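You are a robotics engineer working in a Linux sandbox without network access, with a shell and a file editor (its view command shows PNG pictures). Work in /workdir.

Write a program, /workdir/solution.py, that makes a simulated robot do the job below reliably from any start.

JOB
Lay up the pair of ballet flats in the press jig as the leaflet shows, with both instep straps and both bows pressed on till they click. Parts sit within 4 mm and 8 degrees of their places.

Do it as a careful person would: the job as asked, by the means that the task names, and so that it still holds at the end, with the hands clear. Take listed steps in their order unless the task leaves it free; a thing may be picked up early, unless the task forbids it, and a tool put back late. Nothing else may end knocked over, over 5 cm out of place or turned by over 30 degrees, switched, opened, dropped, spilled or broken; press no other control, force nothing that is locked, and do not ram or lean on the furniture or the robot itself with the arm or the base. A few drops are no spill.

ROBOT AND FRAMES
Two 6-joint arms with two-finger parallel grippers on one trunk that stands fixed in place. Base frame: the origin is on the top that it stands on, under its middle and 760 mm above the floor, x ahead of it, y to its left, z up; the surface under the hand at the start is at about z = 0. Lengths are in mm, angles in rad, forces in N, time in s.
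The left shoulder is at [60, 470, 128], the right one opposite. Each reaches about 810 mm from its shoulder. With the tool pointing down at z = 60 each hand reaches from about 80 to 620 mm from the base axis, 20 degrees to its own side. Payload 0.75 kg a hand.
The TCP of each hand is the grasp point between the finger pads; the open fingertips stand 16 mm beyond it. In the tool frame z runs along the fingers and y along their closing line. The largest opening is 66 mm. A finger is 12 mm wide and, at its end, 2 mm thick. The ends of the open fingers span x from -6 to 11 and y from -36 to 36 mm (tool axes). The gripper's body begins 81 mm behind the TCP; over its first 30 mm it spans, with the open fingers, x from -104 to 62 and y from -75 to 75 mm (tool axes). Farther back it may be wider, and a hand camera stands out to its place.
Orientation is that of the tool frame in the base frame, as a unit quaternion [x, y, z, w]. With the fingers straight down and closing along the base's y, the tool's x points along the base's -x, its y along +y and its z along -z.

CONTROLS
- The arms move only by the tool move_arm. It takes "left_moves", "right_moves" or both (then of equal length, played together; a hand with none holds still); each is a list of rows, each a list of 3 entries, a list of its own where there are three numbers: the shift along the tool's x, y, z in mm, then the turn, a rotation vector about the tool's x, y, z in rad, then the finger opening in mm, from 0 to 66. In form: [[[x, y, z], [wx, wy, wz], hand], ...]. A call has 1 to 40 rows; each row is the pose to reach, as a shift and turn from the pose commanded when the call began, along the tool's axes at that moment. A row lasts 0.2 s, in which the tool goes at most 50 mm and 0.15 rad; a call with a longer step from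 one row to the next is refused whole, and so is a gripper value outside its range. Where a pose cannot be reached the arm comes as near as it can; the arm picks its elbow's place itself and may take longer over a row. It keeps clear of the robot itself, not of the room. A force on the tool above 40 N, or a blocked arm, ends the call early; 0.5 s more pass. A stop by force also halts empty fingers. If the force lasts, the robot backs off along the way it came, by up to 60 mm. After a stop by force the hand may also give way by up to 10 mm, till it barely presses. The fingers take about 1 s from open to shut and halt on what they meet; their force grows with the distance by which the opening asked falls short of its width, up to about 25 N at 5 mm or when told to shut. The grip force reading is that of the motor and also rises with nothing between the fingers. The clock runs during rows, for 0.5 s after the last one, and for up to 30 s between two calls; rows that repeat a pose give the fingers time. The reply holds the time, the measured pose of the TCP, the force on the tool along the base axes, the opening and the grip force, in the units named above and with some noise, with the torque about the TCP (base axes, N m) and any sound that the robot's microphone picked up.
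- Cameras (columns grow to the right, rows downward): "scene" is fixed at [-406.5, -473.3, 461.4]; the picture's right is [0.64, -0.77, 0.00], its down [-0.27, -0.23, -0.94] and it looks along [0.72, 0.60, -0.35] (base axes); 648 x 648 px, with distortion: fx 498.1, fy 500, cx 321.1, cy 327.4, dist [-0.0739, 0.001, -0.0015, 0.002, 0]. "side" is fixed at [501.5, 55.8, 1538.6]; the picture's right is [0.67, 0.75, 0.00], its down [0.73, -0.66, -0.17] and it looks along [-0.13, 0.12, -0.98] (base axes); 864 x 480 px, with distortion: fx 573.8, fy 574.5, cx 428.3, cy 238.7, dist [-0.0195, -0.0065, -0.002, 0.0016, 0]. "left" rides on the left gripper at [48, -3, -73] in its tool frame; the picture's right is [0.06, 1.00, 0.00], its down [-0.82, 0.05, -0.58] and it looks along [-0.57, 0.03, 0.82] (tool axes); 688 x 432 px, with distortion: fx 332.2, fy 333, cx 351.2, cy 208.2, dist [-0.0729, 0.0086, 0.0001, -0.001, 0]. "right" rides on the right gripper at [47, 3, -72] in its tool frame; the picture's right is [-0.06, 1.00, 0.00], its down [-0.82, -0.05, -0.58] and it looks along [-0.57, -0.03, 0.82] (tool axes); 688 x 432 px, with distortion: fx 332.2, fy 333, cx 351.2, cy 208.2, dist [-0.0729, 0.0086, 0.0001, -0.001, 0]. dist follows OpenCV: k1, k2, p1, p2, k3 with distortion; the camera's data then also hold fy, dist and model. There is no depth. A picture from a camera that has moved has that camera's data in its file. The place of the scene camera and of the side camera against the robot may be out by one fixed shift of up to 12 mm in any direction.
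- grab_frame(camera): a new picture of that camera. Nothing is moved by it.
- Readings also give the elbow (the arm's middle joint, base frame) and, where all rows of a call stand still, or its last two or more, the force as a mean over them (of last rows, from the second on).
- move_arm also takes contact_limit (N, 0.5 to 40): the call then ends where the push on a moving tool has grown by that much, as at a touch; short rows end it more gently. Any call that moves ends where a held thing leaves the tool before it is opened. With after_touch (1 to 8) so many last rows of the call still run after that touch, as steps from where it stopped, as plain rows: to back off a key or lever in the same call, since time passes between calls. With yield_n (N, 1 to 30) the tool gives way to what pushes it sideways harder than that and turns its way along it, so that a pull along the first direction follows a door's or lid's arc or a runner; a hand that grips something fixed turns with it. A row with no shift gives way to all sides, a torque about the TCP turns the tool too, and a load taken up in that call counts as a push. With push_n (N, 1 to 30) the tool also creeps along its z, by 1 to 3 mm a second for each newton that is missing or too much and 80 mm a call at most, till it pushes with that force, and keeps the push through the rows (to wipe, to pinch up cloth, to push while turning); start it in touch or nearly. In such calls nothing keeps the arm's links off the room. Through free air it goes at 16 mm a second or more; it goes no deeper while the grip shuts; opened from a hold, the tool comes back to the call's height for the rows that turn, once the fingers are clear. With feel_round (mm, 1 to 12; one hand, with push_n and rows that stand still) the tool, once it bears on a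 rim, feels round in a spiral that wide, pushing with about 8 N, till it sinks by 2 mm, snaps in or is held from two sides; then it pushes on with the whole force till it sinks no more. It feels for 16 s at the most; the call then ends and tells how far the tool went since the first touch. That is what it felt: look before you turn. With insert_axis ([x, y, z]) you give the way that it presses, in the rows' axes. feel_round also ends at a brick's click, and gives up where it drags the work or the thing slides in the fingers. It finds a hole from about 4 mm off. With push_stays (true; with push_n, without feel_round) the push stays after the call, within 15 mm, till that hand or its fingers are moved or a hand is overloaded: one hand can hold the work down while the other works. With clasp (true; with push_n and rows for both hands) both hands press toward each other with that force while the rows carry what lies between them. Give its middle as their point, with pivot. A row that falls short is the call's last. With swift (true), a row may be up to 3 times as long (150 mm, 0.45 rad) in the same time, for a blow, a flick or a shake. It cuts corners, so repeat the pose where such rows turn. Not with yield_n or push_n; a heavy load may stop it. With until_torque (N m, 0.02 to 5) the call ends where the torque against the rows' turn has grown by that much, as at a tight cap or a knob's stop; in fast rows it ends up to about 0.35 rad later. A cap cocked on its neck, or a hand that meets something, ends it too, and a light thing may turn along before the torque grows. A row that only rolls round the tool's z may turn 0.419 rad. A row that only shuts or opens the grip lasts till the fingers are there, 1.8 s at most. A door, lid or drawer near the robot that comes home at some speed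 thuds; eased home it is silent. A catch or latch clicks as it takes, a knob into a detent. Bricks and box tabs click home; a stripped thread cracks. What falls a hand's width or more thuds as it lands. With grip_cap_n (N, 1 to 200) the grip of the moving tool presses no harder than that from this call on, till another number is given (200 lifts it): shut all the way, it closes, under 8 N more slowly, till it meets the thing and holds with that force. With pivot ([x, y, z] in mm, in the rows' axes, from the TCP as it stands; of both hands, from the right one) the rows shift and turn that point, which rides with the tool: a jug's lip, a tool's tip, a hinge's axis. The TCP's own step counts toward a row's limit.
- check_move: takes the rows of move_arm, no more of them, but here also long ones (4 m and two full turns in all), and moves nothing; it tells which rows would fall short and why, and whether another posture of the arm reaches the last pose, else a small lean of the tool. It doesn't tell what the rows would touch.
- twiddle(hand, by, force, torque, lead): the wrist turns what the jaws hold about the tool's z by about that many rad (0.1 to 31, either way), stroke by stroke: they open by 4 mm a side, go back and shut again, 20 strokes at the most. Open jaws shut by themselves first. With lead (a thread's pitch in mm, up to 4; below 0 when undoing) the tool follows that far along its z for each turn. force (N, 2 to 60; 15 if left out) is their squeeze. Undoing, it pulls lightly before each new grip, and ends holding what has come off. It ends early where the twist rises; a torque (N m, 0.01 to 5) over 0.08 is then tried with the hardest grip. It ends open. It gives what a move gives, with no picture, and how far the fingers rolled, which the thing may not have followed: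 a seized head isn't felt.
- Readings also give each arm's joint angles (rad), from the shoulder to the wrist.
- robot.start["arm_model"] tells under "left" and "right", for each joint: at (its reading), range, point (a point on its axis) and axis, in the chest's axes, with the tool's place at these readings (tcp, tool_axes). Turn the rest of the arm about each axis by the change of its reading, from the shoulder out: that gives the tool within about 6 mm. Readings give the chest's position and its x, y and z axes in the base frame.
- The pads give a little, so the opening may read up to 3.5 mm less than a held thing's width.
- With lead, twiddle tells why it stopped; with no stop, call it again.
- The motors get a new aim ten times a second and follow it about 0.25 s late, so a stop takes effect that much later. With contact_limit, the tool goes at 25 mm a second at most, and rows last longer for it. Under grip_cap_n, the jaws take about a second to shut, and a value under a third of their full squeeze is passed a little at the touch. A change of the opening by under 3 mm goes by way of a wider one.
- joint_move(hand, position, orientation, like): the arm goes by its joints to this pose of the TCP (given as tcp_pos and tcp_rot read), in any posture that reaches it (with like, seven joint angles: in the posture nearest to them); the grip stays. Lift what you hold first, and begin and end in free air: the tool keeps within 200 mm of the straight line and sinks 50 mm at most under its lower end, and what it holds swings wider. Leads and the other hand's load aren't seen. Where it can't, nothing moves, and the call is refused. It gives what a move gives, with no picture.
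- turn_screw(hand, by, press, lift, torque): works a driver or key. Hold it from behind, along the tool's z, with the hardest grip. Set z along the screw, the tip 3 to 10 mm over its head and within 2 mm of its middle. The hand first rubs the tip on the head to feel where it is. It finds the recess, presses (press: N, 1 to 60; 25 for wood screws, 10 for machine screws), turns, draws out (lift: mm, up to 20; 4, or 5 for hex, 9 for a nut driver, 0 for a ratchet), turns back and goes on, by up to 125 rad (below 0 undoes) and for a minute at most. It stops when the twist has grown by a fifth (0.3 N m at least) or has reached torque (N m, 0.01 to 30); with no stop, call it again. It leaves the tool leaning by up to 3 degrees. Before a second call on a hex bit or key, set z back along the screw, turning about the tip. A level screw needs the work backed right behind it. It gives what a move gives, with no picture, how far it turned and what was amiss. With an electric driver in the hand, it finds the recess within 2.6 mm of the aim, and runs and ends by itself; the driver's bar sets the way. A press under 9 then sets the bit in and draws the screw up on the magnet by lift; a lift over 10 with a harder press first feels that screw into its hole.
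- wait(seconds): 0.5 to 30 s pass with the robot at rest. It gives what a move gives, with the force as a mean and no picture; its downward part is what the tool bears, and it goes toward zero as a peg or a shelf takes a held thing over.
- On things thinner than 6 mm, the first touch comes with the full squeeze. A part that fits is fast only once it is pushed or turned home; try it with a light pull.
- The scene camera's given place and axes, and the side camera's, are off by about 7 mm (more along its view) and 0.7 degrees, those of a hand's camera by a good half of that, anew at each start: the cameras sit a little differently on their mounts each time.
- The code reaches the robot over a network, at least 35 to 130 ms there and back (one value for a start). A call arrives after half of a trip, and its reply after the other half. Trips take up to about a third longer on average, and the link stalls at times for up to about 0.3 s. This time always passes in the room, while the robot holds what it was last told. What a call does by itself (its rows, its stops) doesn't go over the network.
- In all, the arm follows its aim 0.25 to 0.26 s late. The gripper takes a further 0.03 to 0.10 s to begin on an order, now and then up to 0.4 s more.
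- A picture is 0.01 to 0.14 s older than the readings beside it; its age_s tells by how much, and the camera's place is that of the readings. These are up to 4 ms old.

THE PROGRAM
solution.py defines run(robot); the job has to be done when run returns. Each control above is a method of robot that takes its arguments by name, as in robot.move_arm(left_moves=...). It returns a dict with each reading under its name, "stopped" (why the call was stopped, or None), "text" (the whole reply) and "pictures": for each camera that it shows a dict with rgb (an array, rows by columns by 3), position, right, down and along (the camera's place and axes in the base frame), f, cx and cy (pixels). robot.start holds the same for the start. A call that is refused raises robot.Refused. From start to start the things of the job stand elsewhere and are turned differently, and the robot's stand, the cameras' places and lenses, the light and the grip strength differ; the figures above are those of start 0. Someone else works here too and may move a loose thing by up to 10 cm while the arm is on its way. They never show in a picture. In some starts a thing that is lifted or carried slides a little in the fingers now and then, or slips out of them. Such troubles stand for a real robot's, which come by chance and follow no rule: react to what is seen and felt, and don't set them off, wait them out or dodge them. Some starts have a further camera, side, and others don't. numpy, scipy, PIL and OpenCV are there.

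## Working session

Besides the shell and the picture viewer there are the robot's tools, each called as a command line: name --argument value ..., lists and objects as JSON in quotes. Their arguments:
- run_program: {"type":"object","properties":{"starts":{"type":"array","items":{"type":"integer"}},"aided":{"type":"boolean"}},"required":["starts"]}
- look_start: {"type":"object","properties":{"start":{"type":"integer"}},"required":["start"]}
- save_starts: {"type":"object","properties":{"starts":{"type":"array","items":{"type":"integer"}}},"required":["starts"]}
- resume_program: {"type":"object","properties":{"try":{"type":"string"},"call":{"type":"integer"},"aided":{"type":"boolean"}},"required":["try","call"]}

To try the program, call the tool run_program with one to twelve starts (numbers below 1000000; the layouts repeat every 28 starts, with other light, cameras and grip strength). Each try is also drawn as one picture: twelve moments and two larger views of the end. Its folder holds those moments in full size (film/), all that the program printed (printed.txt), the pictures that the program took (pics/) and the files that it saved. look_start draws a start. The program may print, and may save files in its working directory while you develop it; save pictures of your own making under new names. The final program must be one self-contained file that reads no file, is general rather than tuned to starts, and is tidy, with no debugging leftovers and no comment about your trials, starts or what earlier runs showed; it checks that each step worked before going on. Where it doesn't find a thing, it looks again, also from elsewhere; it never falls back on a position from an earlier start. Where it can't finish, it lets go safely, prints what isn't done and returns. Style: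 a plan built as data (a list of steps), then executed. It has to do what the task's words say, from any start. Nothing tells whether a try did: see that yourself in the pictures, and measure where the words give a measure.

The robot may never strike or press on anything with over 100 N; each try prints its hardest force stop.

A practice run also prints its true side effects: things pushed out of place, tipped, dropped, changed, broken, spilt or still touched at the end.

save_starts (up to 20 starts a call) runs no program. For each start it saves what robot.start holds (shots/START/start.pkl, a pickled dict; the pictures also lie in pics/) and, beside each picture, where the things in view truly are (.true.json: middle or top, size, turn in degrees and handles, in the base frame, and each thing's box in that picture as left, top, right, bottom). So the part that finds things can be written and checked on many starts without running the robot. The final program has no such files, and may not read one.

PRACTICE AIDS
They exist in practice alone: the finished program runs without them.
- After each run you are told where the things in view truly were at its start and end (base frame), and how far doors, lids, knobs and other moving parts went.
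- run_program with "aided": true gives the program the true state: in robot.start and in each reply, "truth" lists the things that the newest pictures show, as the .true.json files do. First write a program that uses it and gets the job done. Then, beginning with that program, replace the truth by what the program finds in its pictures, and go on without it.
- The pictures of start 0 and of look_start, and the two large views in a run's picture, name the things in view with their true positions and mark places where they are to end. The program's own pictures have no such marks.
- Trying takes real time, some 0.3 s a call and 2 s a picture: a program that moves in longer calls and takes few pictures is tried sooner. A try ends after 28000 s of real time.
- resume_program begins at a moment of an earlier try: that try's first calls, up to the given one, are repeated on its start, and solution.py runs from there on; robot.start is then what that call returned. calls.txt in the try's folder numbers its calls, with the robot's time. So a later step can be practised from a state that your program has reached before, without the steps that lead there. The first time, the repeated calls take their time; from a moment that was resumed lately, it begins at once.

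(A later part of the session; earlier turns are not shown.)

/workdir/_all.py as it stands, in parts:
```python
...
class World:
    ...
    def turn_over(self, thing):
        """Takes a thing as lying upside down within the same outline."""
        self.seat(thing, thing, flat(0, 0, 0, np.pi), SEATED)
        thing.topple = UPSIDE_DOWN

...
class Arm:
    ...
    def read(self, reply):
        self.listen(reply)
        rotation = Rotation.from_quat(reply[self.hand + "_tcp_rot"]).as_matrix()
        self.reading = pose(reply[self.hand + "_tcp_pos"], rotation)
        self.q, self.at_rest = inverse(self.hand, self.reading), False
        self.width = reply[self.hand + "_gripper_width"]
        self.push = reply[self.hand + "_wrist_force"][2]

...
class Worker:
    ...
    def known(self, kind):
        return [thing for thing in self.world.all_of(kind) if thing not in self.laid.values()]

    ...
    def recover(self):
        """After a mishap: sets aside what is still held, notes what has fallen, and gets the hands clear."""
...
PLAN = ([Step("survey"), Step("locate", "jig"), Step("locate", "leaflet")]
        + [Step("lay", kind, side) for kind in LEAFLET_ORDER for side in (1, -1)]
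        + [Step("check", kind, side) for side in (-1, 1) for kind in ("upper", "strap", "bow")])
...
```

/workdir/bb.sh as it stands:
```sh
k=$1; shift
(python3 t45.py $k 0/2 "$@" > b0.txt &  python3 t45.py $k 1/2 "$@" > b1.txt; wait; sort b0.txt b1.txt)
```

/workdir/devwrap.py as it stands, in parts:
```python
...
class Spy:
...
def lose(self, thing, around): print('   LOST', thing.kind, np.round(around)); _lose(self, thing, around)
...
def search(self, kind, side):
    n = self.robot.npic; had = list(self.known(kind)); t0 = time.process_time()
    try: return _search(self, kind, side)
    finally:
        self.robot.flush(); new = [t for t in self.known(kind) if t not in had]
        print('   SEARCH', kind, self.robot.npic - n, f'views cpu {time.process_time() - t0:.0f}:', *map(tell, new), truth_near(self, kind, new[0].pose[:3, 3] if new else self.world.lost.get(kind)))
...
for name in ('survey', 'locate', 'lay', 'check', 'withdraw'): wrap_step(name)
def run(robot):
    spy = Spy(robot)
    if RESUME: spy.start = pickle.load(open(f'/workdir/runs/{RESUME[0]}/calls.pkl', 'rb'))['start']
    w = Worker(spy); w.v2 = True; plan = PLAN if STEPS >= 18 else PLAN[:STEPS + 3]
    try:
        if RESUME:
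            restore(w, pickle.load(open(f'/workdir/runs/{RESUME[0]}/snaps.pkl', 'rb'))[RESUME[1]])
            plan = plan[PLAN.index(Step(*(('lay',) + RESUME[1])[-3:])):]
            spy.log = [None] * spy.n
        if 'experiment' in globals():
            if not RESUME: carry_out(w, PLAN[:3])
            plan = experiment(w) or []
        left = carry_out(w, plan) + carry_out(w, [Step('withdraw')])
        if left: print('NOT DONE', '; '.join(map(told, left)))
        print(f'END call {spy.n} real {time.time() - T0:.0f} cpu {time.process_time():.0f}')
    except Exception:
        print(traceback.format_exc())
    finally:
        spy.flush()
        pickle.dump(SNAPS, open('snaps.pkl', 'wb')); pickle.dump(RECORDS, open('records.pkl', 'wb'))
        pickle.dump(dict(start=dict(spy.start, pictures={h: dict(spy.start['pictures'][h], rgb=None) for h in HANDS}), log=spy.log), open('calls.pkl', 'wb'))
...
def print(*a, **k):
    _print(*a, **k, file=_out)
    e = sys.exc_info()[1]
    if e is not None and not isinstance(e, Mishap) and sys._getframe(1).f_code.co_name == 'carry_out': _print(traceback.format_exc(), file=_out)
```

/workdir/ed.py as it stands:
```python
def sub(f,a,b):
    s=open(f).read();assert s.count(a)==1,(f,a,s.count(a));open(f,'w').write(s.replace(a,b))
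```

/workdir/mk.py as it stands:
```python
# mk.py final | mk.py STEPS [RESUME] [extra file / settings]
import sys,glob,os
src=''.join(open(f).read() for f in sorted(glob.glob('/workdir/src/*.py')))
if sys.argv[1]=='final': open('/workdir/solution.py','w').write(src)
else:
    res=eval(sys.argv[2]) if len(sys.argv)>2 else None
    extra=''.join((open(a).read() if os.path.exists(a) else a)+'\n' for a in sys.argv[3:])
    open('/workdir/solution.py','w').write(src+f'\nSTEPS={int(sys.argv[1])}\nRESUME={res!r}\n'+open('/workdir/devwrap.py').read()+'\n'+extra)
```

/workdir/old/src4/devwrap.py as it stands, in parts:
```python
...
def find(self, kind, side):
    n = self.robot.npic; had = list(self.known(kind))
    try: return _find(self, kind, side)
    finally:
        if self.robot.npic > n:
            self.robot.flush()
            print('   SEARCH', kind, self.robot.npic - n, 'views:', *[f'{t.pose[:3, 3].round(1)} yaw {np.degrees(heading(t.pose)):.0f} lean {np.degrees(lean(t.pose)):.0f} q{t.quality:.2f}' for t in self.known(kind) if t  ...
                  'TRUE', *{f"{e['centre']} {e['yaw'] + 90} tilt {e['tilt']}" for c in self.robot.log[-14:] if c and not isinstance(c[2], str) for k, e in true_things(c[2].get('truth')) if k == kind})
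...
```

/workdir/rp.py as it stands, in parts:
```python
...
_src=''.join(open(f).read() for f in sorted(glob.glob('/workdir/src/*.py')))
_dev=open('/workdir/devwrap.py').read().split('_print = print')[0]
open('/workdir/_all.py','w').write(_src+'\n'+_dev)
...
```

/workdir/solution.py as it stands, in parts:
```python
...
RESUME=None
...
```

```bash
cd /workdir; time ./bb.sh cushion; time ./bb.sh heel; time ./bb.sh gel; time ./bb.sh bow
```

```text
023  65 [ 341. -354.   17.] 0 0.99/0/0 1.2s
024  74 [293. 523.  17.] 0 0.98/0/0 1.1s
025  84 [ 321. -215.   15.] 27 0.97/0/0 1.0s
025  84 [300. 442.   2.] 0 0.96/0/0 1.2s
025  85 [306. 524.  17.] 0 0.98/0/0 0.8s
025  86 [ 298. -475.   17.] 0 0.98/0/0 1.0s
025  87 [306.  64.  15.] 122 0.95/0/0 0.91/0/0 0.77/0/0 0.93/0/0 0.50/0/0  -- /0/0 0.2s
025  88 [342. -60.  27.] 0 0.98/0/0 1.1s
025  88 [360.  52.  23.] 0 0.94/0/0 1.0s
025  90 [ 327. -432.   17.] 0 0.99/0/0 1.1s
025  91 [348.  74.  31.] 16 0.97/0/0 1.0s
025  91 [357. 109.   9.] 20 0.90/0/0 1.3s
025  92 [360.  47.  23.] 0 0.93/0/0 0.7s
027  86 [ 300. -478.   17.] 0 0.97/0/1 1.1s
027  87 [301.  74.   2.] 0 0.90/0/0 0.9s
027  87 [306.  77.  12.] 40 0.92/0/0 0.7s
027  89 [335.  20.   2.] 0 0.93/0/0 0.7s
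027  89 [342.  47.   2.] 0 0.94/0/0 0.5s
027  90 [ 329. -432.   17.] 0 0.99/0/0 0.6s
027  90 [332. -55.  27.] 180 0.99/0/0 1.0s
027  91 [ 382. -378.   20.] 0 0.98/0/0 0.7s
027  91 [158. 265.   2.] 0 0.93/0/0 1.0s
027  91 [158. 268.   2.] 0 0.90/0/0 0.6s
027  91 [309. 118.   2.] 0 0.72/0/0 0.6s
027  95 [305. 522.  17.] 0 0.98/0/0 0.7s
027  97 [287. 535.  17.] 0 0.98/0/0 1.0s
028 101 [ 305. -472.   17.] 0 0.99/0/0 0.9s
028 101 [336.  43.  27.] 0 0.98/0/0 0.8s
030 107 [360.  51.  23.] 0 0.86/0/0 0.9s
030 107 [404. -84.  24.] 135 0.77/0/0 0.8s
030 107 [411. -81.  27.] 97 0.84/0/0 0.59/0/0 0.76/0/0 0.88/0/0 0.79/0/0  -- /0/0 0.1s
030 113 [305. 508.  15.] 28 0.93/0/1 0.7s
030 114 [371. 237.   2.] 0 0.91/0/0 0.7s
030 116 [ 408. -194.    2.] 180 0.91/0/0 0.5s
023  70 [252.  51.  20.] 6 0.78/0/0 3.0s
024  75 [262.  31.  23.] 4 0.96/0/0 3.0s
025  84 [ 298. -238.   23.] 25 0.70/0/0 2.9s
025  84 [376. 180.  31.] 17 0.98/0/0 2.7s
025  84 [546. 418.   7.] 0 0.99/0/0 1.8s
025  85 [ 148. -151.    7.] 0 0.96/0/0 3.7s
025  89 [247. -55.  18.] 11 0.72/0/0 3.5s
025  91 [ 440. -181.    7.] 0 0.93/0/0 3.4s
025  92 [295. -41.   7.] 0 0.72/0/0 4.3s
027  89 [250. -71.  14.] 0 0.75/0/0 4.1s
027  94 [ 433. -112.    7.] 0 0.00/0/0  -- /0/0 0.00/2/2  -- /0/0  -- /0/0  -- /0/0 0.1s
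027  94 [248. 102.  17.] 0  -- /1/1  -- /0/0  -- /1/1  -- /2/2  -- /1/1  -- /0/0 0.2s
028  94 [368. -99.   7.] 0 0.96/0/0 2.9s
028  98 [ 21. 260.   7.] 0 0.95/0/0 2.7s
028  98 [ 397. -378.   19.] 24 0.78/0/0 3.3s
028 100 [ 366. -257.    7.] 0 0.84/0/0 2.4s
028 100 [463. 318.   7.] 0 0.96/0/1 3.9s
028 101 [ 437. -276.    7.] 0 0.95/0/0 3.8s
028 105 [459. 366.   7.] 0 0.99/0/0 3.8s
028 105 [467. 359.   7.] 0 0.99/0/0 2.1s
028 106 [583. 342.   7.] 0 0.92/0/0 4.0s
028 106 [588. 340.   7.] 0 0.99/0/0 3.4s
029 107 [343. 487.   7.] 0 1.00/0/0 2.1s
030 103 [400. -69.  13.] 154 0.82/0/0 4.7s
023  73 [ 366. -478.   18.] 0 0.99/0/0 1.3s
025  84 [ 317. -165.    9.] 0 0.97/0/0  -- /0/0 1.7s
025  84 [333. 468.   3.] 0 0.96/0/0 1.2s
025  88 [ 367. -439.   15.] 39 0.50/0/0 1.2s
025  88 [226. 431.  18.] 0 1.00/0/0 0.9s
025  88 [252. -56.  30.] 8 0.91/0/0  -- /0/1 2.0s
025  92 [ 400. -177.    3.] 0 0.97/0/1 1.2s
027  86 [ 347. -478.   16.] 30 0.82/0/0 1.3s
027  91 [299. 330.   3.] 180 0.98/0/0 1.6s
027  96 [216. 426.  18.] 0 1.00/0/0 0.8s
028  94 [229. 504.  18.] 0 0.99/0/0 1.3s
028  98 [ 165. -121.    3.] 0  -- /0/0 1.0s
028  98 [ 178. -102.    3.] 0 0.94/0/0 0.7s
030 113 [242. 506.  15.] 32 0.78/0/0 1.2s
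030 113 [249. 490.   9.] 0 0.99/0/0 1.6s
030 114 [ 389. -281.    3.] 0 0.96/0/0 1.5s
030 115 [307. 632.   9.] 0 0.99/0/0 1.7s
030 115 [334. 578.   9.] 0 1.00/0/0 1.5s
030 116 [250.  57.  31.] 11 0.93/0/0 1.4s
030 117 [250. 148.  28.] 0 0.96/1/1 3.3s
030 119 [251. -51.  28.] 0 0.98/0/1 2.5s
023  64 [370. 150.  64.] 0  -- /1/1  -- /1/1  -- /0/0  -- /1/1  -- /1/1  -- /0/0 0.1s
023  64 [370. 150.  66.] 0 0.00/0/0  -- /0/0  -- /0/0 0.6s
023  70 [371.  50.  64.] 0  -- /1/1 0.9s
023  70 [475. 359.   5.] 0 0.83/0/0 1.3s
023  73 [370.  49.  64.] 0 0.00/0/0  -- /1/1 2.8s
024  74 [599. 417.   5.] 0 0.73/0/0 1.2s
024  78 [370. 149.  64.] 0 0.00/1/1 0.7s
025  84 [371. 248.  64.] 0  -- /1/1 0.8s
025  85 [453. 326.   5.] 0 0.81/0/0 1.0s
025  92 [370. 150.  64.] 0  -- /1/1 0.8s
027  86 [119. 240.   5.] 180 0.84/0/0 1.2s
027  86 [120. 240.   5.] 180 0.93/0/0 0.9s
027  86 [121. 241.   5.] 180 0.87/0/0 1.0s
027  86 [414. 356.   5.] 180 0.89/0/0 0.9s
027  87 [381. 300.  15.] 90 0.86/0/0 1.0s
027  96 [370.  50.  64.] 0  -- /1/1 1.0s
027  97 [371. 149.  64.] 0  -- /1/1 1.0s
028  99 [458. 554.   5.] 0 0.82/0/0 0.9s
028 100 [320.  49.  64.] 0  -- /1/1 1.1s
028 101 [370.  49.  66.] 0 0.00/0/0 0.82/0/0 4.1s
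028 104 [211. 304.   5.] 180 0.90/0/0 0.9s
028 104 [383. 212.   5.] 180 0.89/0/0 0.7s
028 104 [470. 452.   5.] 0 0.77/0/0 1.0s
028 106 [461. 472.   5.] 0 0.80/0/0 0.8s
030 113 [214. 302.   5.] 180 0.78/0/0 1.3s
030 113 [371. 149.  64.] 0 0.00/1/1 1.2s
030 113 [473. 295.   5.] 180 0.89/0/0 1.3s
030 115 [318. 247.  33.] 180 0.00/0/0  -- /0/0 0.62/0/0 2.4s
030 115 [321. 245.  33.] 180 0.00/0/0  -- /0/0  -- /0/0 0.00/0/0  -- /0/0  -- /0/0 0.1s
030 115 [321. 245.  33.] 180 0.00/0/0  -- /0/0  -- /0/0 0.00/0/0  -- /0/0  -- /0/0 0.1s
030 117 [432. 452.   5.] 0 0.87/0/0 0.9s
030 119 [370.  50.  64.] 0  -- /1/1 0.9s
030 119 [370.  50.  66.] 0 0.00/0/0 0.00/0/0 0.94/0/0 2.1s
real	0m28.605s
user	0m55.590s
sys	0m0.847s

real	0m52.245s
user	1m42.680s
sys	0m0.517s

real	0m22.150s
user	0m43.186s
sys	0m0.636s

real	0m42.449s
user	1m23.358s
sys	0m0.729s
```

```bash
cd /workdir; cat lg.sh; for x in "030_start103 STEP.heel.-1" "030_start107 STEP.cushion.-1" "030_start108 STEP.strap.1" "030_start114 STEP.upper.-1" "030_start116 STEP.shank.1" "030_start118 STEP.shank.1" "029_start110 STEP.shank"; do set -- $x; echo "== $x"; grep -A400 -m1 "$2" runs/$1/log.txt | grep -E "^STEP|DROP|LOST|SEARCH|RELAY|^lay|NOT DONE|pic.*search<find" | awk '/search<find/{if(p)next;p=1;print substr($0,1,30);next}{p=0;print}' | head -14 | cut -c1-170; done
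```

```text
# lg.sh run from-pattern lines
f=$(ls -d runs/$1* | tail -1)/log.txt
awk -v p="$2" '$0~p{f=1} f' $f | sed -e 's/look_with_load/lwl/; s/np.float64//g; s/the commanded pose is now the measured one//g' | cut -c1-${4:-190} | head -${3:-80}
== 030_start103 STEP.heel.-1
STEP heel -1 call 114 real 331 cpu 51
   RELAY heel+1 top() [ 213.5 -429.5    3.7] yaw -86 lean 0 q0.86
lay right heel: a move was stopped (stopped (right hand): the held thing left the tool; the commanded pose is now the measured one)
   LOST heel [357. -92. 103.]
   SEARCH heel 4 views cpu 8: heel+1 top() [390.  -71.3  14.4] yaw 77 lean 26 q0.90 TRUE [400.0, -69.0, 13.0] 256.0 tilt 154
lay right heel: the heel does not sit in its place
lay right heel: the heel does not sit in its place
lay right heel: the heel does not sit in its place
lay right heel: the heel does not sit in its place
lay right heel: the heel does not sit in its place
lay right heel: the heel does not sit in its place
STEP sole 1 call 595 real 797 cpu 83
lay left sole: a move was stopped (stopped (left hand): the held thing left the tool; the commanded pose is now the measured one)
   LOST sole [127. 216.  59.]
== 030_start107 STEP.cushion.-1
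STEP cushion -1 call 615 real 843 cpu 87
lay right cushion: a move was stopped (stopped (right hand): the held thing left the tool; the commanded pose is now the measured one)
   LOST cushion [ 373. -123.  104.]
   SEARCH cushion 4 views cpu 2: cushion+1 top() [397.8 -86.8  24.3] yaw 46 lean 46 q0.92 TRUE [404.0, -84.0, 24.0] 230.0 tilt 135
lay right cushion: the fingers shut to 3 mm on the cushion
   RELAY cushion+1 top() [398.1 -87.1  23.7] yaw 47 lean 46 q0.92
   LOST cushion [397. -86.  22.]
lay right cushion: the cushion is not where it was
   SEARCH cushion 46 views cpu 13: TRUE [411.0, -81.0, 27.0] 209.0 tilt 97
lay right cushion: no cushion is to be seen
   SEARCH cushion 46 views cpu 13: TRUE [411.0, -81.0, 27.0] 209.0 tilt 97
lay right cushion: no cushion is to be seen
   SEARCH cushion 46 views cpu 13: TRUE [411.0, -81.0, 27.0] 209.0 tilt 97
lay right cushion: no cushion is to be seen
== 030_start108 STEP.strap.1
STEP strap 1 call 933 real 1197 cpu 94
   DROP strap way [332. 148. 111.]
lay left strap: dropped on purpose
   LOST strap [334. 148. 127.]
   SEARCH strap 49 views cpu 18: TRUE [323.0, 133.0, 40.0] 5.0 tilt 42
   SEARCH strap 46 views cpu 19: TRUE [323.0, 133.0, 40.0] 5.0 tilt 42
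   RELAY strap+1 top() [ 466.3 -316.1   14.5] yaw -93 lean 0 q0.87
   SEARCH strap 49 views cpu 24: TRUE [323.0, 133.0, 40.0] 5.0 tilt 42
   SEARCH strap 40 views cpu 17: TRUE [323.0, 133.0, 40.0] 5.0 tilt 42
STEP strap -1 call 1612 real 1960 cpu 175
   SEARCH strap 49 views cpu 20: TRUE [322.0, 132.0, 40.0] 5.0 tilt 42
lay right strap: no strap is to be seen
== 030_start114 STEP.upper.-1
STEP upper -1 call 830 real 1053 cpu 114
   DROP upper way [171. -56.  97.]
lay right upper: dropped on purpose
   LOST upper [173. -53. 113.]
   SEARCH upper 4 views cpu 9: upper-1 top(90, 0) [194.4 -46.4  51.5] yaw 39 lean 44 q0.79 TRUE [198.0, -42.0, 52.0] 58.0 tilt 51
   RELAY upper-1 top(90, 0) [194.4 -46.4  51.5] yaw 39 lean 44 q0.79
lay right upper: a pose is out of the right arm's reach
   RELAY upper-1 top(90, 0) [194.4 -46.4  51.5] yaw 39 lean 44 q0.79
lay right upper: a pose is out of the right arm's reach
   RELAY upper-1 top(90, 0) [194.4 -46.4  51.5] yaw 39 lean 44 q0.79
lay right upper: a pose is out of the right arm's reach
   RELAY upper-1 top(90, 0) [194.4 -46.4  51.5] yaw 39 lean 44 q0.79
lay right upper: a pose is out of the right arm's reach
   RELAY upper-1 top(90, 0) [194.4 -46.4  51.5] yaw 39 lean 44 q0.79
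== 030_start116 STEP.shank.1
STEP shank 1 call 275 real 500 cpu 63
   DROP shank way [390. 305.  73.]
lay left shank: dropped on purpose
   LOST shank [397. 304.  88.]
   SEARCH shank 11 views cpu 8: shank+1 top() [445.2  77.9   4.1] yaw 91 lean 60 q0.94 TRUE [384.0, 300.0, 2.0] 0.0 tilt 0
   RELAY shank+1 top() [445.2  77.9   4.1] yaw 91 lean 60 q0.94
lay left shank: the shank cannot be fetched from where it lies
   RELAY shank+1 top() [445.2  77.9   4.1] yaw 91 lean 60 q0.94
lay left shank: the shank cannot be fetched from where it lies
   RELAY shank+1 top() [445.2  77.9   4.1] yaw 91 lean 60 q0.94
lay left shank: the shank cannot be fetched from where it lies
   LOST shank [445.  78.   4.]
   SEARCH shank 83 views cpu 71: shank+1 top() [535.5 292.3  10.4] yaw 4 lean 68 q0.87 TRUE [384.0, 300.0, 2.0] 0.0 tilt 0
STEP check:sole 1 call 643 real 960 cpu 143
== 030_start118 STEP.shank.1
STEP shank 1 call 250 real 479 cpu 55
   DROP shank way [301.  87.  93.]
lay left shank: dropped on purpose
   LOST shank [302.  88. 110.]
   SEARCH shank 101 views cpu 84: shank+1 top() [ 505.3 1022.9    4.7] yaw -89 lean 43 q0.35 TRUE [312.0, 110.0, 9.0] 260.0 tilt 15
   RELAY shank+1 top() [ 505.3 1022.9    4.7] yaw -89 lean 43 q0.35
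lay left shank: the shank cannot be fetched from where it lies
   RELAY shank+1 top() [ 505.3 1022.9    4.7] yaw -89 lean 43 q0.35
lay left shank: the shank cannot be fetched from where it lies
   RELAY shank+1 top() [ 505.3 1022.9    4.7] yaw -89 lean 43 q0.35
lay left shank: the shank cannot be fetched from where it lies
   LOST shank [ 505. 1023.    4.]
   SEARCH shank 46 views cpu 38: shank+1 top() [624.2 189.5   5.9] yaw 2 lean 65 q0.86 TRUE [312.0, 110.0, 9.0] 260.0 tilt 15
   RELAY shank+1 top() [624.2 189.5   5.9] yaw 2 lean 65 q0.86
== 029_start110 STEP.shank
STEP shank 1 call 235 real 307 cpu 33
   DROP shank way [395. 270.  74.]
lay left shank: dropped on purpose
   LOST shank [398. 270.  90.]
   SEARCH shank 4 views cpu 3: shank+1 top() [399.3 270.7   0.8] yaw -165 lean 0 q0.81 TRUE [399.0, 272.0, 2.0] 195.0 tilt 180
   LOST shank [399. 271.   0.]
lay left shank: the shank is not where it was
   SEARCH shank 4 views cpu 3: shank+1 top() [400.  270.6   0.4] yaw -165 lean 0 q0.69 TRUE [399.0, 272.0, 2.0] 195.0 tilt 180
   LOST shank [400. 271.  -0.]
lay left shank: the shank is not where it was
   SEARCH shank 4 views cpu 3: shank+1 top() [399.5 272.1   0.7] yaw 15 lean 0 q0.79 TRUE [399.0, 272.0, 2.0] 195.0 tilt 180
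STEP shank -1 call 351 real 474 cpu 44
STEP withdraw: 0 call 393 real 512 cpu 45
```

```bash
cd /workdir; python3 - <<'E'
from ed import sub
sub('devwrap.py',"""def run(robot):
    spy = Spy(robot)
""","""def run(robot):
    global RESUME
    spy = Spy(robot)
    if isinstance(RESUME, dict): RESUME = RESUME[int(re.search(r'start(\\d+)', os.getcwd())[1])]
""")
sub('devwrap.py',"""            spy.log = [None] * spy.n
""","""            spy.log = [None] * spy.n
            if len(RESUME) > 2:
                for a in w.arms.values(): a.read(robot.start); a.parked = False
                if RESUME[2]: w.world.lose(w.find(*RESUME[1]), np.array(RESUME[2], float))
                w.recover(); w.world.clicked = False
                plan = plan[:RESUME[3]] if len(RESUME) > 3 else plan
""")
E
cat > lostat.py <<'E'
import sys,re
run,kind,side=sys.argv[1:4];nth=int(sys.argv[4]) if len(sys.argv)>4 else 1
on=False;c=0
for l in open(f'runs/{run}/log.txt'):
    if l.startswith(f'STEP {kind} {side} '): on=True
    m=re.search(r'\bc(\d+) ',l) or re.match(r'\s+!! (\d+) ',l) or re.search(r' call (\d+)',l)
    if m: c=int(m[1])
    if on and l.startswith('   LOST'):
        nth-=1
        if not nth: print(run,'call',c,l.strip()); break
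E
python3 lostat.py 030_start103 heel -1; python3 lostat.py 030_start107 cushion -1 2; python3 lostat.py 030_start108 strap 1; python3 lostat.py 030_start114 upper -1; python3 lostat.py 030_start116 shank 1; python3 lostat.py 030_start118 shank 1; python3 lostat.py 029_start110 shank 1; sed -n 1,3p runs/030_start103/calls.txt; sed -n 125,135p runs/030_start103/calls.txt | cut -c1-120; ./lg.sh 030_start103 "STEP heel -1" 400 | grep -B6 -A3 -m1 LOST
```

```text
030_start103 call 160 LOST heel [357. -92. 103.]
030_start107 call 664 LOST cushion [397. -86.  22.]
030_start108 call 947 LOST strap [334. 148. 127.]
030_start114 call 850 LOST upper [173. -53. 113.]
030_start116 call 288 LOST shank [397. 304.  88.]
030_start118 call 264 LOST shank [302.  88. 110.]
029_start110 call 251 LOST shank [398. 270.  90.]
1 0.8 s joint_move
2 1.9 s joint_move
3 3.7 s joint_move
125 163.6 s move_arm
126 164.5 s joint_move
127 165.5 s joint_move
128 167.4 s joint_move
129 168.5 s wait
130 168.6 s grab_frame
131 169.7 s joint_move
132 170.6 s joint_move
133 172.0 s wait
134 172.1 s grab_frame
135 173.1 s joint_move
     c155 open 58 -> 57.6 moved [ 0.1  1.1 -1. ] F2
     c156 r lower  tip [ 297.2 -480.1    3.2] off [ 0.5 -0.3  0.2] dq [-1 -1  0  0 -2 -2] F3 w57.6
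     c157 open 0 -> 44.8 moved [-0.4  0.3 -1.1] F5
     c159 r rise   tip [ 297.5 -480.    42.5] off [ 0.8 -0.3  0.4] dq [-1  2 -3  0  2  0] F-5 w44.8
   !! 160 joint_move ['stopped (right hand): the held thing left the tool; ']
lay right heel: a move was stopped (stopped (right hand): the held thing left the tool; )
   LOST heel [357. -92. 103.]
     c163 r rise   tip [353.7 -91.8 123.6] off [-0.3  0.   1. ] dq [ 2  1 -6 -3  8  6] F-4 w0.0
     c164 open 66 -> 66.0 moved [0.1 0.1 1. ] F-2
     strays 1 heel+1 top(0, 48) [389.3 -71.4  17.7] yaw 74 lean 20 q0.83; heel+1 top() [394.1 -66.4   1.1] yaw 77 lean 24 q0.65; heel+1 top(48, 0) [390.7 -70.4  16.3] yaw 164 lean 25 q0.62; 
```

```bash
cd /workdir; time ./bb.sh strap | grep -E "^030"
```

```text
030 108 [322. 132.  40.] 42 0.64/0/0  -- /0/0  -- /0/0 0.74/0/0  -- /0/0  -- /0/0 1.2s
030 108 [323. 133.  40.] 42 0.67/0/0  -- /0/0  -- /0/0 0.65/0/0  -- /0/0  -- /0/0 0.7s
030 115 [308. 253.  62.] 0 0.00/1/1 0.8s
030 115 [308. 253.  62.] 0 0.71/0/0 2.6s
030 116 [308.  55.  62.] 0 0.00/0/0  -- /0/0 0.00/0/0 0.00/0/0  -- /0/0  -- /0/0 1.2s
030 116 [515. 443.   6.] 90 0.86/0/0 0.7s
030 117 [308. 253.  62.] 0 0.72/0/0 3.6s
real	0m49.676s
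user	1m36.255s
sys	0m0.808s
```

```bash
cd /workdir; cat > res1.txt <<'E'
{103:('030_start103',('heel',-1),(357,-92,103),1), 107:('030_start107',('cushion',-1),(397,-86,22),1), 108:('030_start108',('strap',1),(334,148,127),1), 114:('030_start114',('upper',-1),(173,-53,113),1), 116:('030_start116',('shank',1),(397,304,88),1), 118:('030_start118',('shank',1),(302,88,110),1), 110:('029_start110',('shank',1),(398,270,90),1)}
E
python3 mk.py 18 "$(cat res1.txt)"; python3 -c "import ast;ast.parse(open('solution.py').read())"
```

```text
(no output)
```

resume_program --try "030_start103" --call 160 --aided true

```text
start 103: the program ran to its end; ended at 270 s after 59 calls; force stops 0; side effects: none; picture: runs/032_start103/film.png
truly, at the start (base frame, mm): low heel middle [552.0, 458.0, 7.0], turned 91.0 degrees; left cup sole middle [139.0, 197.0, 7.0], turned -179.0 degrees; steel shank middle [376.0, 531.0, 17.0], turned -93.0 degrees; forefoot cushion middle [303.0, 534.0, 17.0], turned -93.0 degrees; left insole middle [307.0, 454.0, 17.0], turned -93.0 degrees; gel heel pad middle [241.0, 538.0, 18.0], turned -93.0 degrees; left pink upper middle [303.0, 295.0, 22.0], turned -100.0 degrees; low heel middle [226.0, -427.0, 7.0], turned -176.0 degrees; right cup sole middle [316.0, -113.0, 7.0], turned -77.0 degrees; steel shank middle [240.0, -330.0, 17.0], turned -90.0 degrees; forefoot cushion middle [313.0, -330.0, 17.0], turned -90.0 degrees; right insole middle [295.0, -250.0, 17.0], turned -90.0 degrees; gel heel pad middle [375.0, -330.0, 18.0], turned -90.0 degrees; right pink upper middle [131.0, -33.0, 22.0], turned 1.0 degrees; instep strap middle [249.0, 623.0, 15.0], turned 168.0 degrees; white bow middle [472.0, 549.0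, 5.0], turned -102.0 degrees
truly, at the end (base frame, mm): low heel middle [249.0, 151.0, 18.0], turned -90.0 degrees; left cup sole middle [139.0, 197.0, 7.0], turned -179.0 degrees; steel shank middle [376.0, 531.0, 17.0], turned -93.0 degrees; forefoot cushion middle [303.0, 534.0, 17.0], turned -93.0 degrees; left insole middle [307.0, 454.0, 17.0], turned -93.0 degrees; gel heel pad middle [241.0, 538.0, 18.0], turned -93.0 degrees; left pink upper middle [303.0, 295.0, 22.0], turned -100.0 degrees; low heel middle [249.0, 48.0, 18.0], turned -90.0 degrees; right cup sole middle [316.0, -113.0, 7.0], turned -77.0 degrees; steel shank middle [240.0, -330.0, 17.0], turned -90.0 degrees; forefoot cushion middle [313.0, -330.0, 17.0], turned -90.0 degrees; right insole middle [295.0, -250.0, 17.0], turned -90.0 degrees; gel heel pad middle [375.0, -330.0, 18.0], turned -90.0 degrees; right pink upper middle [131.0, -33.0, 22.0], turned 1.0 degrees; instep strap middle [249.0, 623.0, 15.0], turned 168.0 degrees; white bow middle [472.0, 549.0, 5.0], turned -102.0 degrees
```

resume_program --try "029_start110" --call 251 --aided true

```text
start 110: the program ran to its end; ended at 338 s after 57 calls; force stops 0; side effects: none; picture: runs/033_start110/film.png
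truly, at the start (base frame, mm): low heel middle [237.0, 540.0, 7.0], turned 138.0 degrees; left cup sole middle [319.0, 264.0, 7.0], turned -90.0 degrees; steel shank middle [381.0, 430.0, 17.0], turned -94.0 degrees; forefoot cushion middle [308.0, 434.0, 17.0], turned -94.0 degrees; left insole middle [311.0, 354.0, 17.0], turned -94.0 degrees; gel heel pad middle [246.0, 438.0, 18.0], turned -94.0 degrees; left pink upper middle [264.0, 168.0, 22.0], turned -85.0 degrees; low heel middle [519.0, -355.0, 7.0], turned 153.0 degrees; right cup sole middle [122.0, -83.0, 7.0], turned -3.0 degrees; steel shank middle [244.0, -411.0, 17.0], turned -89.0 degrees; forefoot cushion middle [317.0, -410.0, 17.0], turned -89.0 degrees; right insole middle [299.0, -330.0, 17.0], turned -89.0 degrees; gel heel pad middle [379.0, -409.0, 18.0], turned -89.0 degrees; right pink upper middle [330.0, -162.0, 22.0], turned -91.0 degrees; instep strap middle [635.0, 409.0, 15.0], turned 50.0 degrees; white bow middle [451.0, 423.0, 5.0], turned -74.0 degrees
truly, at the end (base frame, mm): low heel middle [248.0, 52.0, 17.0], turned -90.0 degrees; left cup sole middle [319.0, 52.0, 25.0], turned -90.0 degrees; steel shank middle [300.0, 51.0, 23.0], turned -90.0 degrees; forefoot cushion middle [308.0, 434.0, 17.0], turned -94.0 degrees; left insole middle [311.0, 354.0, 17.0], turned -94.0 degrees; gel heel pad middle [246.0, 438.0, 18.0], turned -94.0 degrees; left pink upper middle [264.0, 168.0, 22.0], turned -85.0 degrees; low heel middle [248.0, -52.0, 17.0], turned -90.0 degrees; right cup sole middle [319.0, -51.0, 25.0], turned -90.0 degrees; steel shank middle [244.0, -411.0, 17.0], turned -89.0 degrees; forefoot cushion middle [317.0, -410.0, 17.0], turned -89.0 degrees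; right insole middle [299.0, -330.0, 17.0], turned -89.0 degrees; gel heel pad middle [379.0, -409.0, 18.0], turned -89.0 degrees; right pink upper middle [330.0, -162.0, 22.0], turned -91.0 degrees; instep strap middle [635.0, 409.0, 15.0], turned 50.0 degrees; white bow middle [451.0, 423.0, 5.0], turned -74.0 degrees
```

```bash
cd /workdir; for r in 032 033; do ./lg.sh $r "" 200 200 | grep -vE "^     c[0-9]+ " ; done
```

```text
   LOST heel [357. -92. 103.]
   !! 118 joint_move ['heard: thud', 'stopped (right hand): the held thing left the tool; ']
STEP heel -1 call 121 real 161 cpu 1
     strays 1 heel+1 top(90, 0) [191.1  63.2  19.1] yaw 38 lean 13 q0.71; heel+1 top(90, 0) [192.5  62.8  20.7] yaw 36 lean 9 q0.70; heel+1 top(90, 0) [191.   62.4  19.8] yaw 37 lean 11 q0.70; heel+1 
   pic28 c125 search<search sole:0.74/106/1/1 jig:0.67/134/3/3 upper:0.68/86/0/0 sole:0.77/84/1/1 bow:0.83/62/0/0
   pic29 c129 look_closely<looks_round jig:0.68/284/2/2 sole:0.86/95/1/1 upper:0.63/170/3/3 heel:0.87/75/2/2 insole:0.92/53/0/0
   pic30 c132 look_closely<looks_round upper:0.70/265/1/1 jig:0.78/202/2/2 sole:0.84/67/2/2 sole:0.89/25/0/0 insole:0.94/101/0/0
     strays 3 heel+1 top() [185.   71.   11.7] yaw 7 lean 18 q0.95; heel+1 top() [186.4  69.8  11.9] yaw 7 lean 18 q0.92; heel+1 top() [185.9  70.2  11.8] yaw 7 lean 18 q0.91; heel+1 top(0, -45) [184.
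   pic31 c135 look_closely<looks_round jig:0.75/307/2/2 sole:0.89/101/2/2 heel:0.64/63/5/5 upper:0.73/69/1/1
   SEARCH heel 4 views cpu 12: heel+1 top() [185.8  70.3  11.9] yaw 7 lean 18 q0.92 TRUE [194.0, 73.0, 14.0] 6.0 tilt 18
     hold left cost 1.0 [7.0, 0.0, 1.8, 5.5, 0.0, 45.6, 12.0] lean 18
   pic32 c138 make_out<reach_for jig:0.78/235/1/1 sole:0.98/71/1/1 heel:0.86/35/7/7 heel:0.95/164/0/0
   pic33 c142 make_out<reach_for jig:0.73/245/7/7 heel:0.86/32/3/3 heel:0.95/194/2/2
   pic34 c152 lwl<bring_near jig:0.86/212/2/2 heel:0.89/90/1/1 sole:0.85/46/1/1 heel*:0.98/198/1/1
   pic35 c156 lwl<line_up jig:0.91/237/4/4 heel:0.93/138/6/6 heel*:0.91/198/0/0
   pic36 c162 lwl<put jig:0.91/269/0/0 heel:0.00/0/0/0 heel*:0.95/199/0/0
   pic37 c169 look_closely<looks_round jig:0.83/312/1/1 sole:0.87/62/1/1 heel:0.84/147/4/4 heel:0.73/139/2/2
   pic38 c172 look_closely<looks_round jig:0.85/236/1/1 upper:0.67/216/5/5 sole:0.91/65/1/1 insole:0.92/161/0/0 sole:0.83/50/2/2 heel:0.89/142/5/5
   sits heel True 2 1.0 1.0 TRUE [249.0, 48.0, 18.0] 0.0 tilt 2
   TRUE heel [249.0, 48.0, 18.0] yaw -90.0 tilt 2 [10.0, 26.0] est [238.7  44.3  10.9] 0.1 0.4
STEP withdraw: 0 call 172 real 237 cpu 14
END call 173 real 238 cpu 14
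   LOST shank [398. 270.  90.]
STEP shank 1 call 240 real 140 cpu 1
     strays 1 shank+1 top() [378.7 428.2  15.4] yaw -2 lean 3 q0.98; shank+1 top(35, 0) [308.9 -16.7  20.6] yaw 2 lean 7 q0.89; shank+1 top(35, 0) [375.6 425.4  23.3] yaw 176 lean 22 q0.87; shank+1 to
   pic51 c244 search<search jig:0.71/85/0/0 upper:0.86/198/1/1 sole:0.91/87/1/1 insole:0.98/54/1/1 tray:0.91/52/1/1
   pic52 c247 look_closely<looks_round tray:0.98/78/1/1 insole:0.93/149/1/1 cushion:0.94/108/4/4 bow:0.71/78/0/0
   pic53 c250 look_closely<looks_round tray:0.94/83/2/2 insole:0.99/41/0/0 cushion:0.90/114/5/5 bow:0.77/85/1/1 strap:0.74/52/0/0
     strays 3 shank+1 top() [378.8 428.7  15.1] yaw 177 lean 1 q0.98; shank+1 top() [379.  429.   15.1] yaw -3 lean 1 q0.97; shank+1 top(35, 0) [380.2 427.7  15.3] yaw -4 lean 34 q0.97; shank+1 top(35
   pic54 c253 look_closely<looks_round tray:0.98/153/1/1 insole:0.97/169/1/16 upper:0.75/132/1/1 bow:0.76/92/1/1 cushion:0.64/72/1/1
   SEARCH shank 4 views cpu 4: shank+1 top() [378.4 428.7  15.4] yaw 177 lean 0 q0.97 TRUE [379.0, 430.0, 17.0] -3.0 tilt 0
     hold left cost 0.0 [0.0, 0.0, -1.5, 1.0, 0.0, 11.4, 12.0] lean 0
   pic55 c256 make_out<reach_for tray:0.92/61/0/0 insole:0.97/42/1/1 bow:0.80/82/0/0 cushion:0.96/61/0/0 strap:0.90/96/0/0 shank:0.96/102/1/1
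   pic56 c260 make_out<reach_for tray:0.93/53/2/2 bow:0.79/108/1/1 shank:0.90/151/1/1
   pic57 c271 lwl<bring_near jig:0.95/83/1/1 upper:0.83/334/1/1 sole:0.96/71/1/1 sole:0.97/119/1/1 shank*:0.96/108/2/2
   pic58 c275 lwl<line_up jig:0.92/65/3/3 upper:0.78/233/2/2 sole:0.95/75/1/1 sole:0.95/96/1/1 shank*:0.95/106/1/1
   pic59 c281 lwl<put jig:0.92/63/2/2 sole:0.91/95/2/2 upper:0.85/139/3/3 shank*:0.88/106/1/1
   pic60 c288 look_closely<looks_round jig:0.90/157/3/3 sole:0.93/169/2/2 sole:0.86/107/1/1 upper:0.86/219/1/1 shank:0.84/100/3/8
   pic61 c291 look_closely<looks_round jig:0.73/181/2/2 sole:0.93/165/1/1 sole:0.85/110/0/0 upper:0.81/198/1/1 strap:0.87/77/0/0 shank:0.96/59/1/9
   sits shank True 2 1.0 0.2 TRUE [300.0, 51.0, 23.0] 0.0 tilt 0
   TRUE shank [300.0, 51.0, 23.0] yaw -90.0 tilt 0 [21.0, 25.0] est [297.9  49.1  21. ] 179.3 1.3
STEP withdraw: 0 call 291 real 184 cpu 6
END call 292 real 185 cpu 6
```

```bash
cd /workdir; cat > x4.py <<'E'
def experiment(w):
    for kind in ('heel', 'shank'):
        for t in w.known(kind): w.world.turn_over(t)
    return PLAN[3:9]
E
python3 mk.py 18 None x4.py
```

```text
(no output)
```

run_program --starts '[84,85,86,87,88,89]' --aided true

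```text
start 84: the program ran to its end; ended at 2952 s after 2224 calls; force stops 1, the hardest at 41 N; side effects: hs leaflet tipped; hs leaflet was pushed out of place; picture: runs/034_start84/film.png
truly, at the start (base frame, mm): low heel middle [551.0, 501.0, 7.0], turned -50.0 degrees; left cup sole middle [294.0, 385.0, 7.0], turned -98.0 degrees; steel shank middle [382.0, 634.0, 17.0], turned -101.0 degrees; forefoot cushion middle [311.0, 648.0, 17.0], turned -101.0 degrees; left insole middle [304.0, 568.0, 17.0], turned -101.0 degrees; gel heel pad middle [250.0, 659.0, 18.0], turned -101.0 degrees; left pink upper middle [87.0, 245.0, 22.0], turned 167.0 degrees; low heel middle [318.0, -318.0, 7.0], turned 100.0 degrees; right cup sole middle [300.0, -53.0, 7.0], turned -89.0 degrees; steel shank middle [240.0, -230.0, 17.0], turned -90.0 degrees; forefoot cushion middle [313.0, -230.0, 17.0], turned -90.0 degrees; right insole middle [295.0, -150.0, 17.0], turned -90.0 degrees; gel heel pad middle [375.0, -230.0, 18.0], turned -90.0 degrees; right pink upper middle [287.0, 38.0, 22.0], turned -85.0 degrees; instep strap middle [471.0, 765.0, 15.0], turned 164.0 degrees; white bow middle [515.0, 594.0, 5.0], turned -63.0 degrees
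truly, at the end (base frame, mm): low heel middle [248.0, 252.0, 17.0], turned -90.0 degrees; left cup sole middle [319.0, 251.0, 25.0], turned -90.0 degrees; steel shank middle [294.0, 398.0, 2.0], turned 89.0 degrees; forefoot cushion middle [311.0, 648.0, 17.0], turned -101.0 degrees; left insole middle [304.0, 568.0, 17.0], turned -101.0 degrees; gel heel pad middle [250.0, 659.0, 18.0], turned -101.0 degrees; left pink upper middle [87.0, 245.0, 22.0], turned 167.0 degrees; low heel middle [248.0, 148.0, 17.0], turned -90.0 degrees; right cup sole middle [319.0, 148.0, 25.0], turned -90.0 degrees; steel shank middle [240.0, -230.0, 17.0], turned -90.0 degrees; forefoot cushion middle [313.0, -230.0, 17.0], turned -90.0 degrees; right insole middle [295.0, -150.0, 17.0], turned -90.0 degrees; gel heel pad middle [375.0, -230.0, 18.0], turned -90.0 degrees; right pink upper middle [287.0, 38.0, 22.0], turned -85.0 degrees; instep strap middle [471.0, 765.0, 15.0], turned 164.0 degrees; white bow middle [515.0, 594.0, 5.0], turned -63.0 degrees

start 85: the program ran to its end; ended at 570 s after 469 calls; force stops 1, the hardest at 50 N; side effects: none; picture: runs/034_start85/film.png
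truly, at the start (base frame, mm): low heel middle [488.0, 410.0, 7.0], turned -49.0 degrees; left cup sole middle [300.0, 352.0, 7.0], turned -92.0 degrees; steel shank middle [378.0, 525.0, 17.0], turned -87.0 degrees; forefoot cushion middle [305.0, 521.0, 17.0], turned -87.0 degrees; left insole middle [316.0, 442.0, 17.0], turned -87.0 degrees; gel heel pad middle [243.0, 519.0, 18.0], turned -87.0 degrees; left pink upper middle [289.0, 254.0, 22.0], turned -84.0 degrees; low heel middle [149.0, -142.0, 7.0], turned -14.0 degrees; right cup sole middle [307.0, -154.0, 7.0], turned -92.0 degrees; steel shank middle [259.0, -331.0, 17.0], turned -95.0 degrees; forefoot cushion middle [332.0, -337.0, 17.0], turned -95.0 degrees; right insole middle [321.0, -256.0, 17.0], turned -95.0 degrees; gel heel pad middle [393.0, -343.0, 18.0], turned -95.0 degrees; right pink upper middle [303.0, -68.0, 22.0], turned -92.0 degrees; instep strap middle [390.0, 604.0, 15.0], turned 64.0 degrees; white bow middle [457.0, 561.0, 5.0], turned -133.0 degrees
truly, at the end (base frame, mm): low heel middle [249.0, 152.0, 17.0], turned -89.0 degrees; left cup sole middle [300.0, 352.0, 7.0], turned -92.0 degrees; steel shank middle [378.0, 525.0, 17.0], turned -87.0 degrees; forefoot cushion middle [305.0, 521.0, 17.0], turned -87.0 degrees; left insole middle [316.0, 442.0, 17.0], turned -87.0 degrees; gel heel pad middle [243.0, 519.0, 18.0], turned -87.0 degrees; left pink upper middle [290.0, 253.0, 22.0], turned -84.0 degrees; low heel middle [276.0, -596.0, 7.0], turned 90.0 degrees; right cup sole middle [307.0, -154.0, 7.0], turned -92.0 degrees; steel shank middle [259.0, -331.0, 17.0], turned -95.0 degrees; forefoot cushion middle [332.0, -337.0, 17.0], turned -95.0 degrees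; right insole middle [321.0, -256.0, 17.0], turned -95.0 degrees; gel heel pad middle [393.0, -343.0, 18.0], turned -95.0 degrees; right pink upper middle [303.0, -66.0, 22.0], turned -93.0 degrees; instep strap middle [390.0, 604.0, 15.0], turned 64.0 degrees; white bow middle [457.0, 561.0, 5.0], turned -133.0 degrees

start 86: the program ran to its end; ended at 2014 s after 1520 calls; force stops 0; side effects: none; picture: runs/034_start86/film.png
truly, at the start (base frame, mm): low heel middle [322.0, 533.0, 7.0], turned 42.0 degrees; left cup sole middle [321.0, 182.0, 7.0], turned -132.0 degrees; steel shank middle [362.0, 407.0, 17.0], turned -93.0 degrees; forefoot cushion middle [289.0, 411.0, 17.0], turned -93.0 degrees; left insole middle [292.0, 331.0, 17.0], turned -93.0 degrees; gel heel pad middle [227.0, 415.0, 18.0], turned -93.0 degrees; left pink upper middle [103.0, 188.0, 22.0], turned 4.0 degrees; low heel middle [389.0, -185.0, 7.0], turned 93.0 degrees; right cup sole middle [211.0, -248.0, 7.0], turned -74.0 degrees; steel shank middle [226.0, -476.0, 17.0], turned -92.0 degrees; forefoot cushion middle [299.0, -478.0, 17.0], turned -92.0 degrees; right insole middle [283.0, -397.0, 17.0], turned -92.0 degrees; gel heel pad middle [361.0, -479.0, 18.0], turned -92.0 degrees; right pink upper middle [97.0, -37.0, 22.0], turned -4.0 degrees; instep strap middle [544.0, 347.0, 15.0], turned 31.0 degrees; white bow middle [466.0, 322.0, 5.0], turned -116.0 degrees
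truly, at the end (base frame, mm): low heel middle [248.0, 52.0, 17.0], turned -89.0 degrees; left cup sole middle [319.0, 51.0, 25.0], turned -90.0 degrees; steel shank middle [278.0, 600.0, 2.0], turned 90.0 degrees; forefoot cushion middle [289.0, 411.0, 17.0], turned -93.0 degrees; left insole middle [292.0, 331.0, 17.0], turned -93.0 degrees; gel heel pad middle [227.0, 415.0, 18.0], turned -93.0 degrees; left pink upper middle [103.0, 188.0, 22.0], turned 4.0 degrees; low heel middle [248.0, -52.0, 17.0], turned -90.0 degrees; right cup sole middle [319.0, -52.0, 25.0], turned -90.0 degrees; steel shank middle [226.0, -476.0, 17.0], turned -92.0 degrees; forefoot cushion middle [299.0, -478.0, 17.0], turned -92.0 degrees; right insole middle [283.0, -397.0, 17.0], turned -92.0 degrees; gel heel pad middle [361.0, -479.0, 18.0], turned -92.0 degrees; right pink upper middle [97.0, -37.0, 22.0], turned -4.0 degrees; instep strap middle [544.0, 347.0, 15.0], turned 31.0 degrees; white bow middle [466.0, 322.0, 5.0], turned -116.0 degrees

start 87: the program ran to its end; ended at 3682 s after 2729 calls; force stops 0; side effects: hs leaflet was pushed out of place; picture: runs/034_start87/film.png
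truly, at the start (base frame, mm): low heel middle [477.0, 513.0, 7.0], turned 29.0 degrees; left cup sole middle [300.0, 439.0, 7.0], turned -83.0 degrees; steel shank middle [387.0, 666.0, 17.0], turned -92.0 degrees; forefoot cushion middle [315.0, 669.0, 17.0], turned -92.0 degrees; left insole middle [319.0, 588.0, 17.0], turned -92.0 degrees; gel heel pad middle [253.0, 671.0, 18.0], turned -92.0 degrees; left pink upper middle [236.0, 342.0, 22.0], turned -89.0 degrees; low heel middle [122.0, -206.0, 7.0], turned 89.0 degrees; right cup sole middle [300.0, -53.0, 7.0], turned -89.0 degrees; steel shank middle [233.0, -229.0, 17.0], turned -92.0 degrees; forefoot cushion middle [306.0, -231.0, 17.0], turned -92.0 degrees; right insole middle [291.0, -150.0, 17.0], turned -92.0 degrees; gel heel pad middle [368.0, -233.0, 18.0], turned -92.0 degrees; right pink upper middle [303.0, 32.0, 22.0], turned -92.0 degrees; instep strap middle [161.0, 612.0, 15.0], turned 178.0 degrees; white bow middle [455.0, 637.0, 5.0], turned -98.0 degrees
truly, at the end (base frame, mm): low heel middle [249.0, 252.0, 17.0], turned -89.0 degrees; left cup sole middle [320.0, 252.0, 25.0], turned -90.0 degrees; steel shank middle [301.0, 251.0, 23.0], turned -90.0 degrees; forefoot cushion middle [315.0, 668.0, 17.0], turned -93.0 degrees; left insole middle [319.0, 588.0, 17.0], turned -93.0 degrees; gel heel pad middle [253.0, 671.0, 18.0], turned -93.0 degrees; left pink upper middle [236.0, 342.0, 22.0], turned -89.0 degrees; low heel middle [248.0, 148.0, 17.0], turned -90.0 degrees; right cup sole middle [319.0, 148.0, 25.0], turned -90.0 degrees; steel shank middle [51.0, -238.0, 2.0], turned 90.0 degrees; forefoot cushion middle [295.0, -226.0, 17.0], turned -94.0 degrees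; right insole middle [283.0, -145.0, 17.0], turned -94.0 degrees; gel heel pad middle [358.0, -230.0, 18.0], turned -94.0 degrees; right pink upper middle [303.0, 32.0, 22.0], turned -92.0 degrees; instep strap middle [161.0, 612.0, 15.0], turned 178.0 degrees; white bow middle [455.0, 637.0, 5.0], turned -98.0 degrees

start 88: the program ran to its end; ended at 3113 s after 2414 calls; force stops 0; side effects: none; picture: runs/034_start88/film.png
truly, at the start (base frame, mm): low heel middle [322.0, 163.0, 7.0], turned 146.0 degrees; left cup sole middle [300.0, 254.0, 7.0], turned -88.0 degrees; steel shank middle [360.0, 430.0, 17.0], turned -90.0 degrees; forefoot cushion middle [287.0, 430.0, 17.0], turned -90.0 degrees; left insole middle [295.0, 350.0, 17.0], turned -90.0 degrees; gel heel pad middle [225.0, 430.0, 18.0], turned -90.0 degrees; left pink upper middle [142.0, 47.0, 22.0], turned -152.0 degrees; low heel middle [541.0, -336.0, 7.0], turned -38.0 degrees; right cup sole middle [205.0, -252.0, 7.0], turned -91.0 degrees; steel shank middle [241.0, -447.0, 17.0], turned -92.0 degrees; forefoot cushion middle [314.0, -450.0, 17.0], turned -92.0 degrees; right insole middle [299.0, -370.0, 17.0], turned -92.0 degrees; gel heel pad middle [376.0, -452.0, 18.0], turned -92.0 degrees; right pink upper middle [305.0, -164.0, 22.0], turned -94.0 degrees; instep strap middle [537.0, 453.0, 15.0], turned -65.0 degrees; white bow middle [537.0, 374.0, 5.0], turned -69.0 degrees
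truly, at the end (base frame, mm): low heel middle [248.0, 52.0, 17.0], turned -90.0 degrees; left cup sole middle [319.0, 51.0, 25.0], turned -90.0 degrees; steel shank middle [300.0, 51.0, 23.0], turned -89.0 degrees; forefoot cushion middle [287.0, 430.0, 17.0], turned -90.0 degrees; left insole middle [295.0, 350.0, 17.0], turned -90.0 degrees; gel heel pad middle [225.0, 430.0, 18.0], turned -90.0 degrees; left pink upper middle [142.0, 47.0, 22.0], turned -152.0 degrees; low heel middle [248.0, -52.0, 17.0], turned -89.0 degrees; right cup sole middle [319.0, -52.0, 25.0], turned -90.0 degrees; steel shank middle [145.0, -259.0, 2.0], turned 90.0 degrees; forefoot cushion middle [314.0, -450.0, 17.0], turned -92.0 degrees; right insole middle [299.0, -370.0, 17.0], turned -92.0 degrees; gel heel pad middle [376.0, -452.0, 18.0], turned -92.0 degrees; right pink upper middle [305.0, -164.0, 22.0], turned -94.0 degrees; instep strap middle [537.0, 453.0, 15.0], turned -65.0 degrees; white bow middle [537.0, 374.0, 5.0], turned -69.0 degrees

start 89: the program ran to its end; ended at 2692 s after 2162 calls; force stops 0; side effects: hs leaflet was pushed out of place; picture: runs/034_start89/film.png
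truly, at the start (base frame, mm): low heel middle [602.0, 676.0, 7.0], turned 172.0 degrees; left cup sole middle [61.0, 674.0, 7.0], turned -7.0 degrees; steel shank middle [367.0, 633.0, 17.0], turned -96.0 degrees; forefoot cushion middle [294.0, 641.0, 17.0], turned -96.0 degrees; left insole middle [294.0, 560.0, 17.0], turned -96.0 degrees; gel heel pad middle [233.0, 647.0, 18.0], turned -96.0 degrees; left pink upper middle [325.0, 448.0, 22.0], turned -89.0 degrees; low heel middle [102.0, -193.0, 7.0], turned 159.0 degrees; right cup sole middle [238.0, -69.0, 7.0], turned -88.0 degrees; steel shank middle [248.0, -267.0, 17.0], turned -102.0 degrees; forefoot cushion middle [320.0, -282.0, 17.0], turned -102.0 degrees; right insole middle [318.0, -200.0, 17.0], turned -102.0 degrees; gel heel pad middle [381.0, -295.0, 18.0], turned -102.0 degrees; right pink upper middle [126.0, 144.0, 22.0], turned 11.0 degrees; instep strap middle [531.0, 540.0, 15.0], turned 63.0 degrees; white bow middle [434.0, 520.0, 5.0], turned -87.0 degrees
truly, at the end (base frame, mm): low heel middle [248.0, 252.0, 17.0], turned -90.0 degrees; left cup sole middle [319.0, 252.0, 25.0], turned -90.0 degrees; steel shank middle [300.0, 252.0, 23.0], turned 90.0 degrees; forefoot cushion middle [294.0, 641.0, 17.0], turned -96.0 degrees; left insole middle [294.0, 560.0, 17.0], turned -96.0 degrees; gel heel pad middle [233.0, 647.0, 18.0], turned -96.0 degrees; left pink upper middle [325.0, 448.0, 22.0], turned -89.0 degrees; low heel middle [248.0, 148.0, 17.0], turned -90.0 degrees; right cup sole middle [319.0, 148.0, 25.0], turned -89.0 degrees; steel shank middle [47.0, -239.0, 2.0], turned -91.0 degrees; forefoot cushion middle [320.0, -282.0, 17.0], turned -102.0 degrees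; right insole middle [318.0, -200.0, 17.0], turned -102.0 degrees; gel heel pad middle [381.0, -295.0, 18.0], turned -102.0 degrees; right pink upper middle [126.0, 144.0, 22.0], turned 11.0 degrees; instep strap middle [531.0, 540.0, 15.0], turned 63.0 degrees; white bow middle [434.0, 520.0, 5.0], turned -87.0 degrees
```

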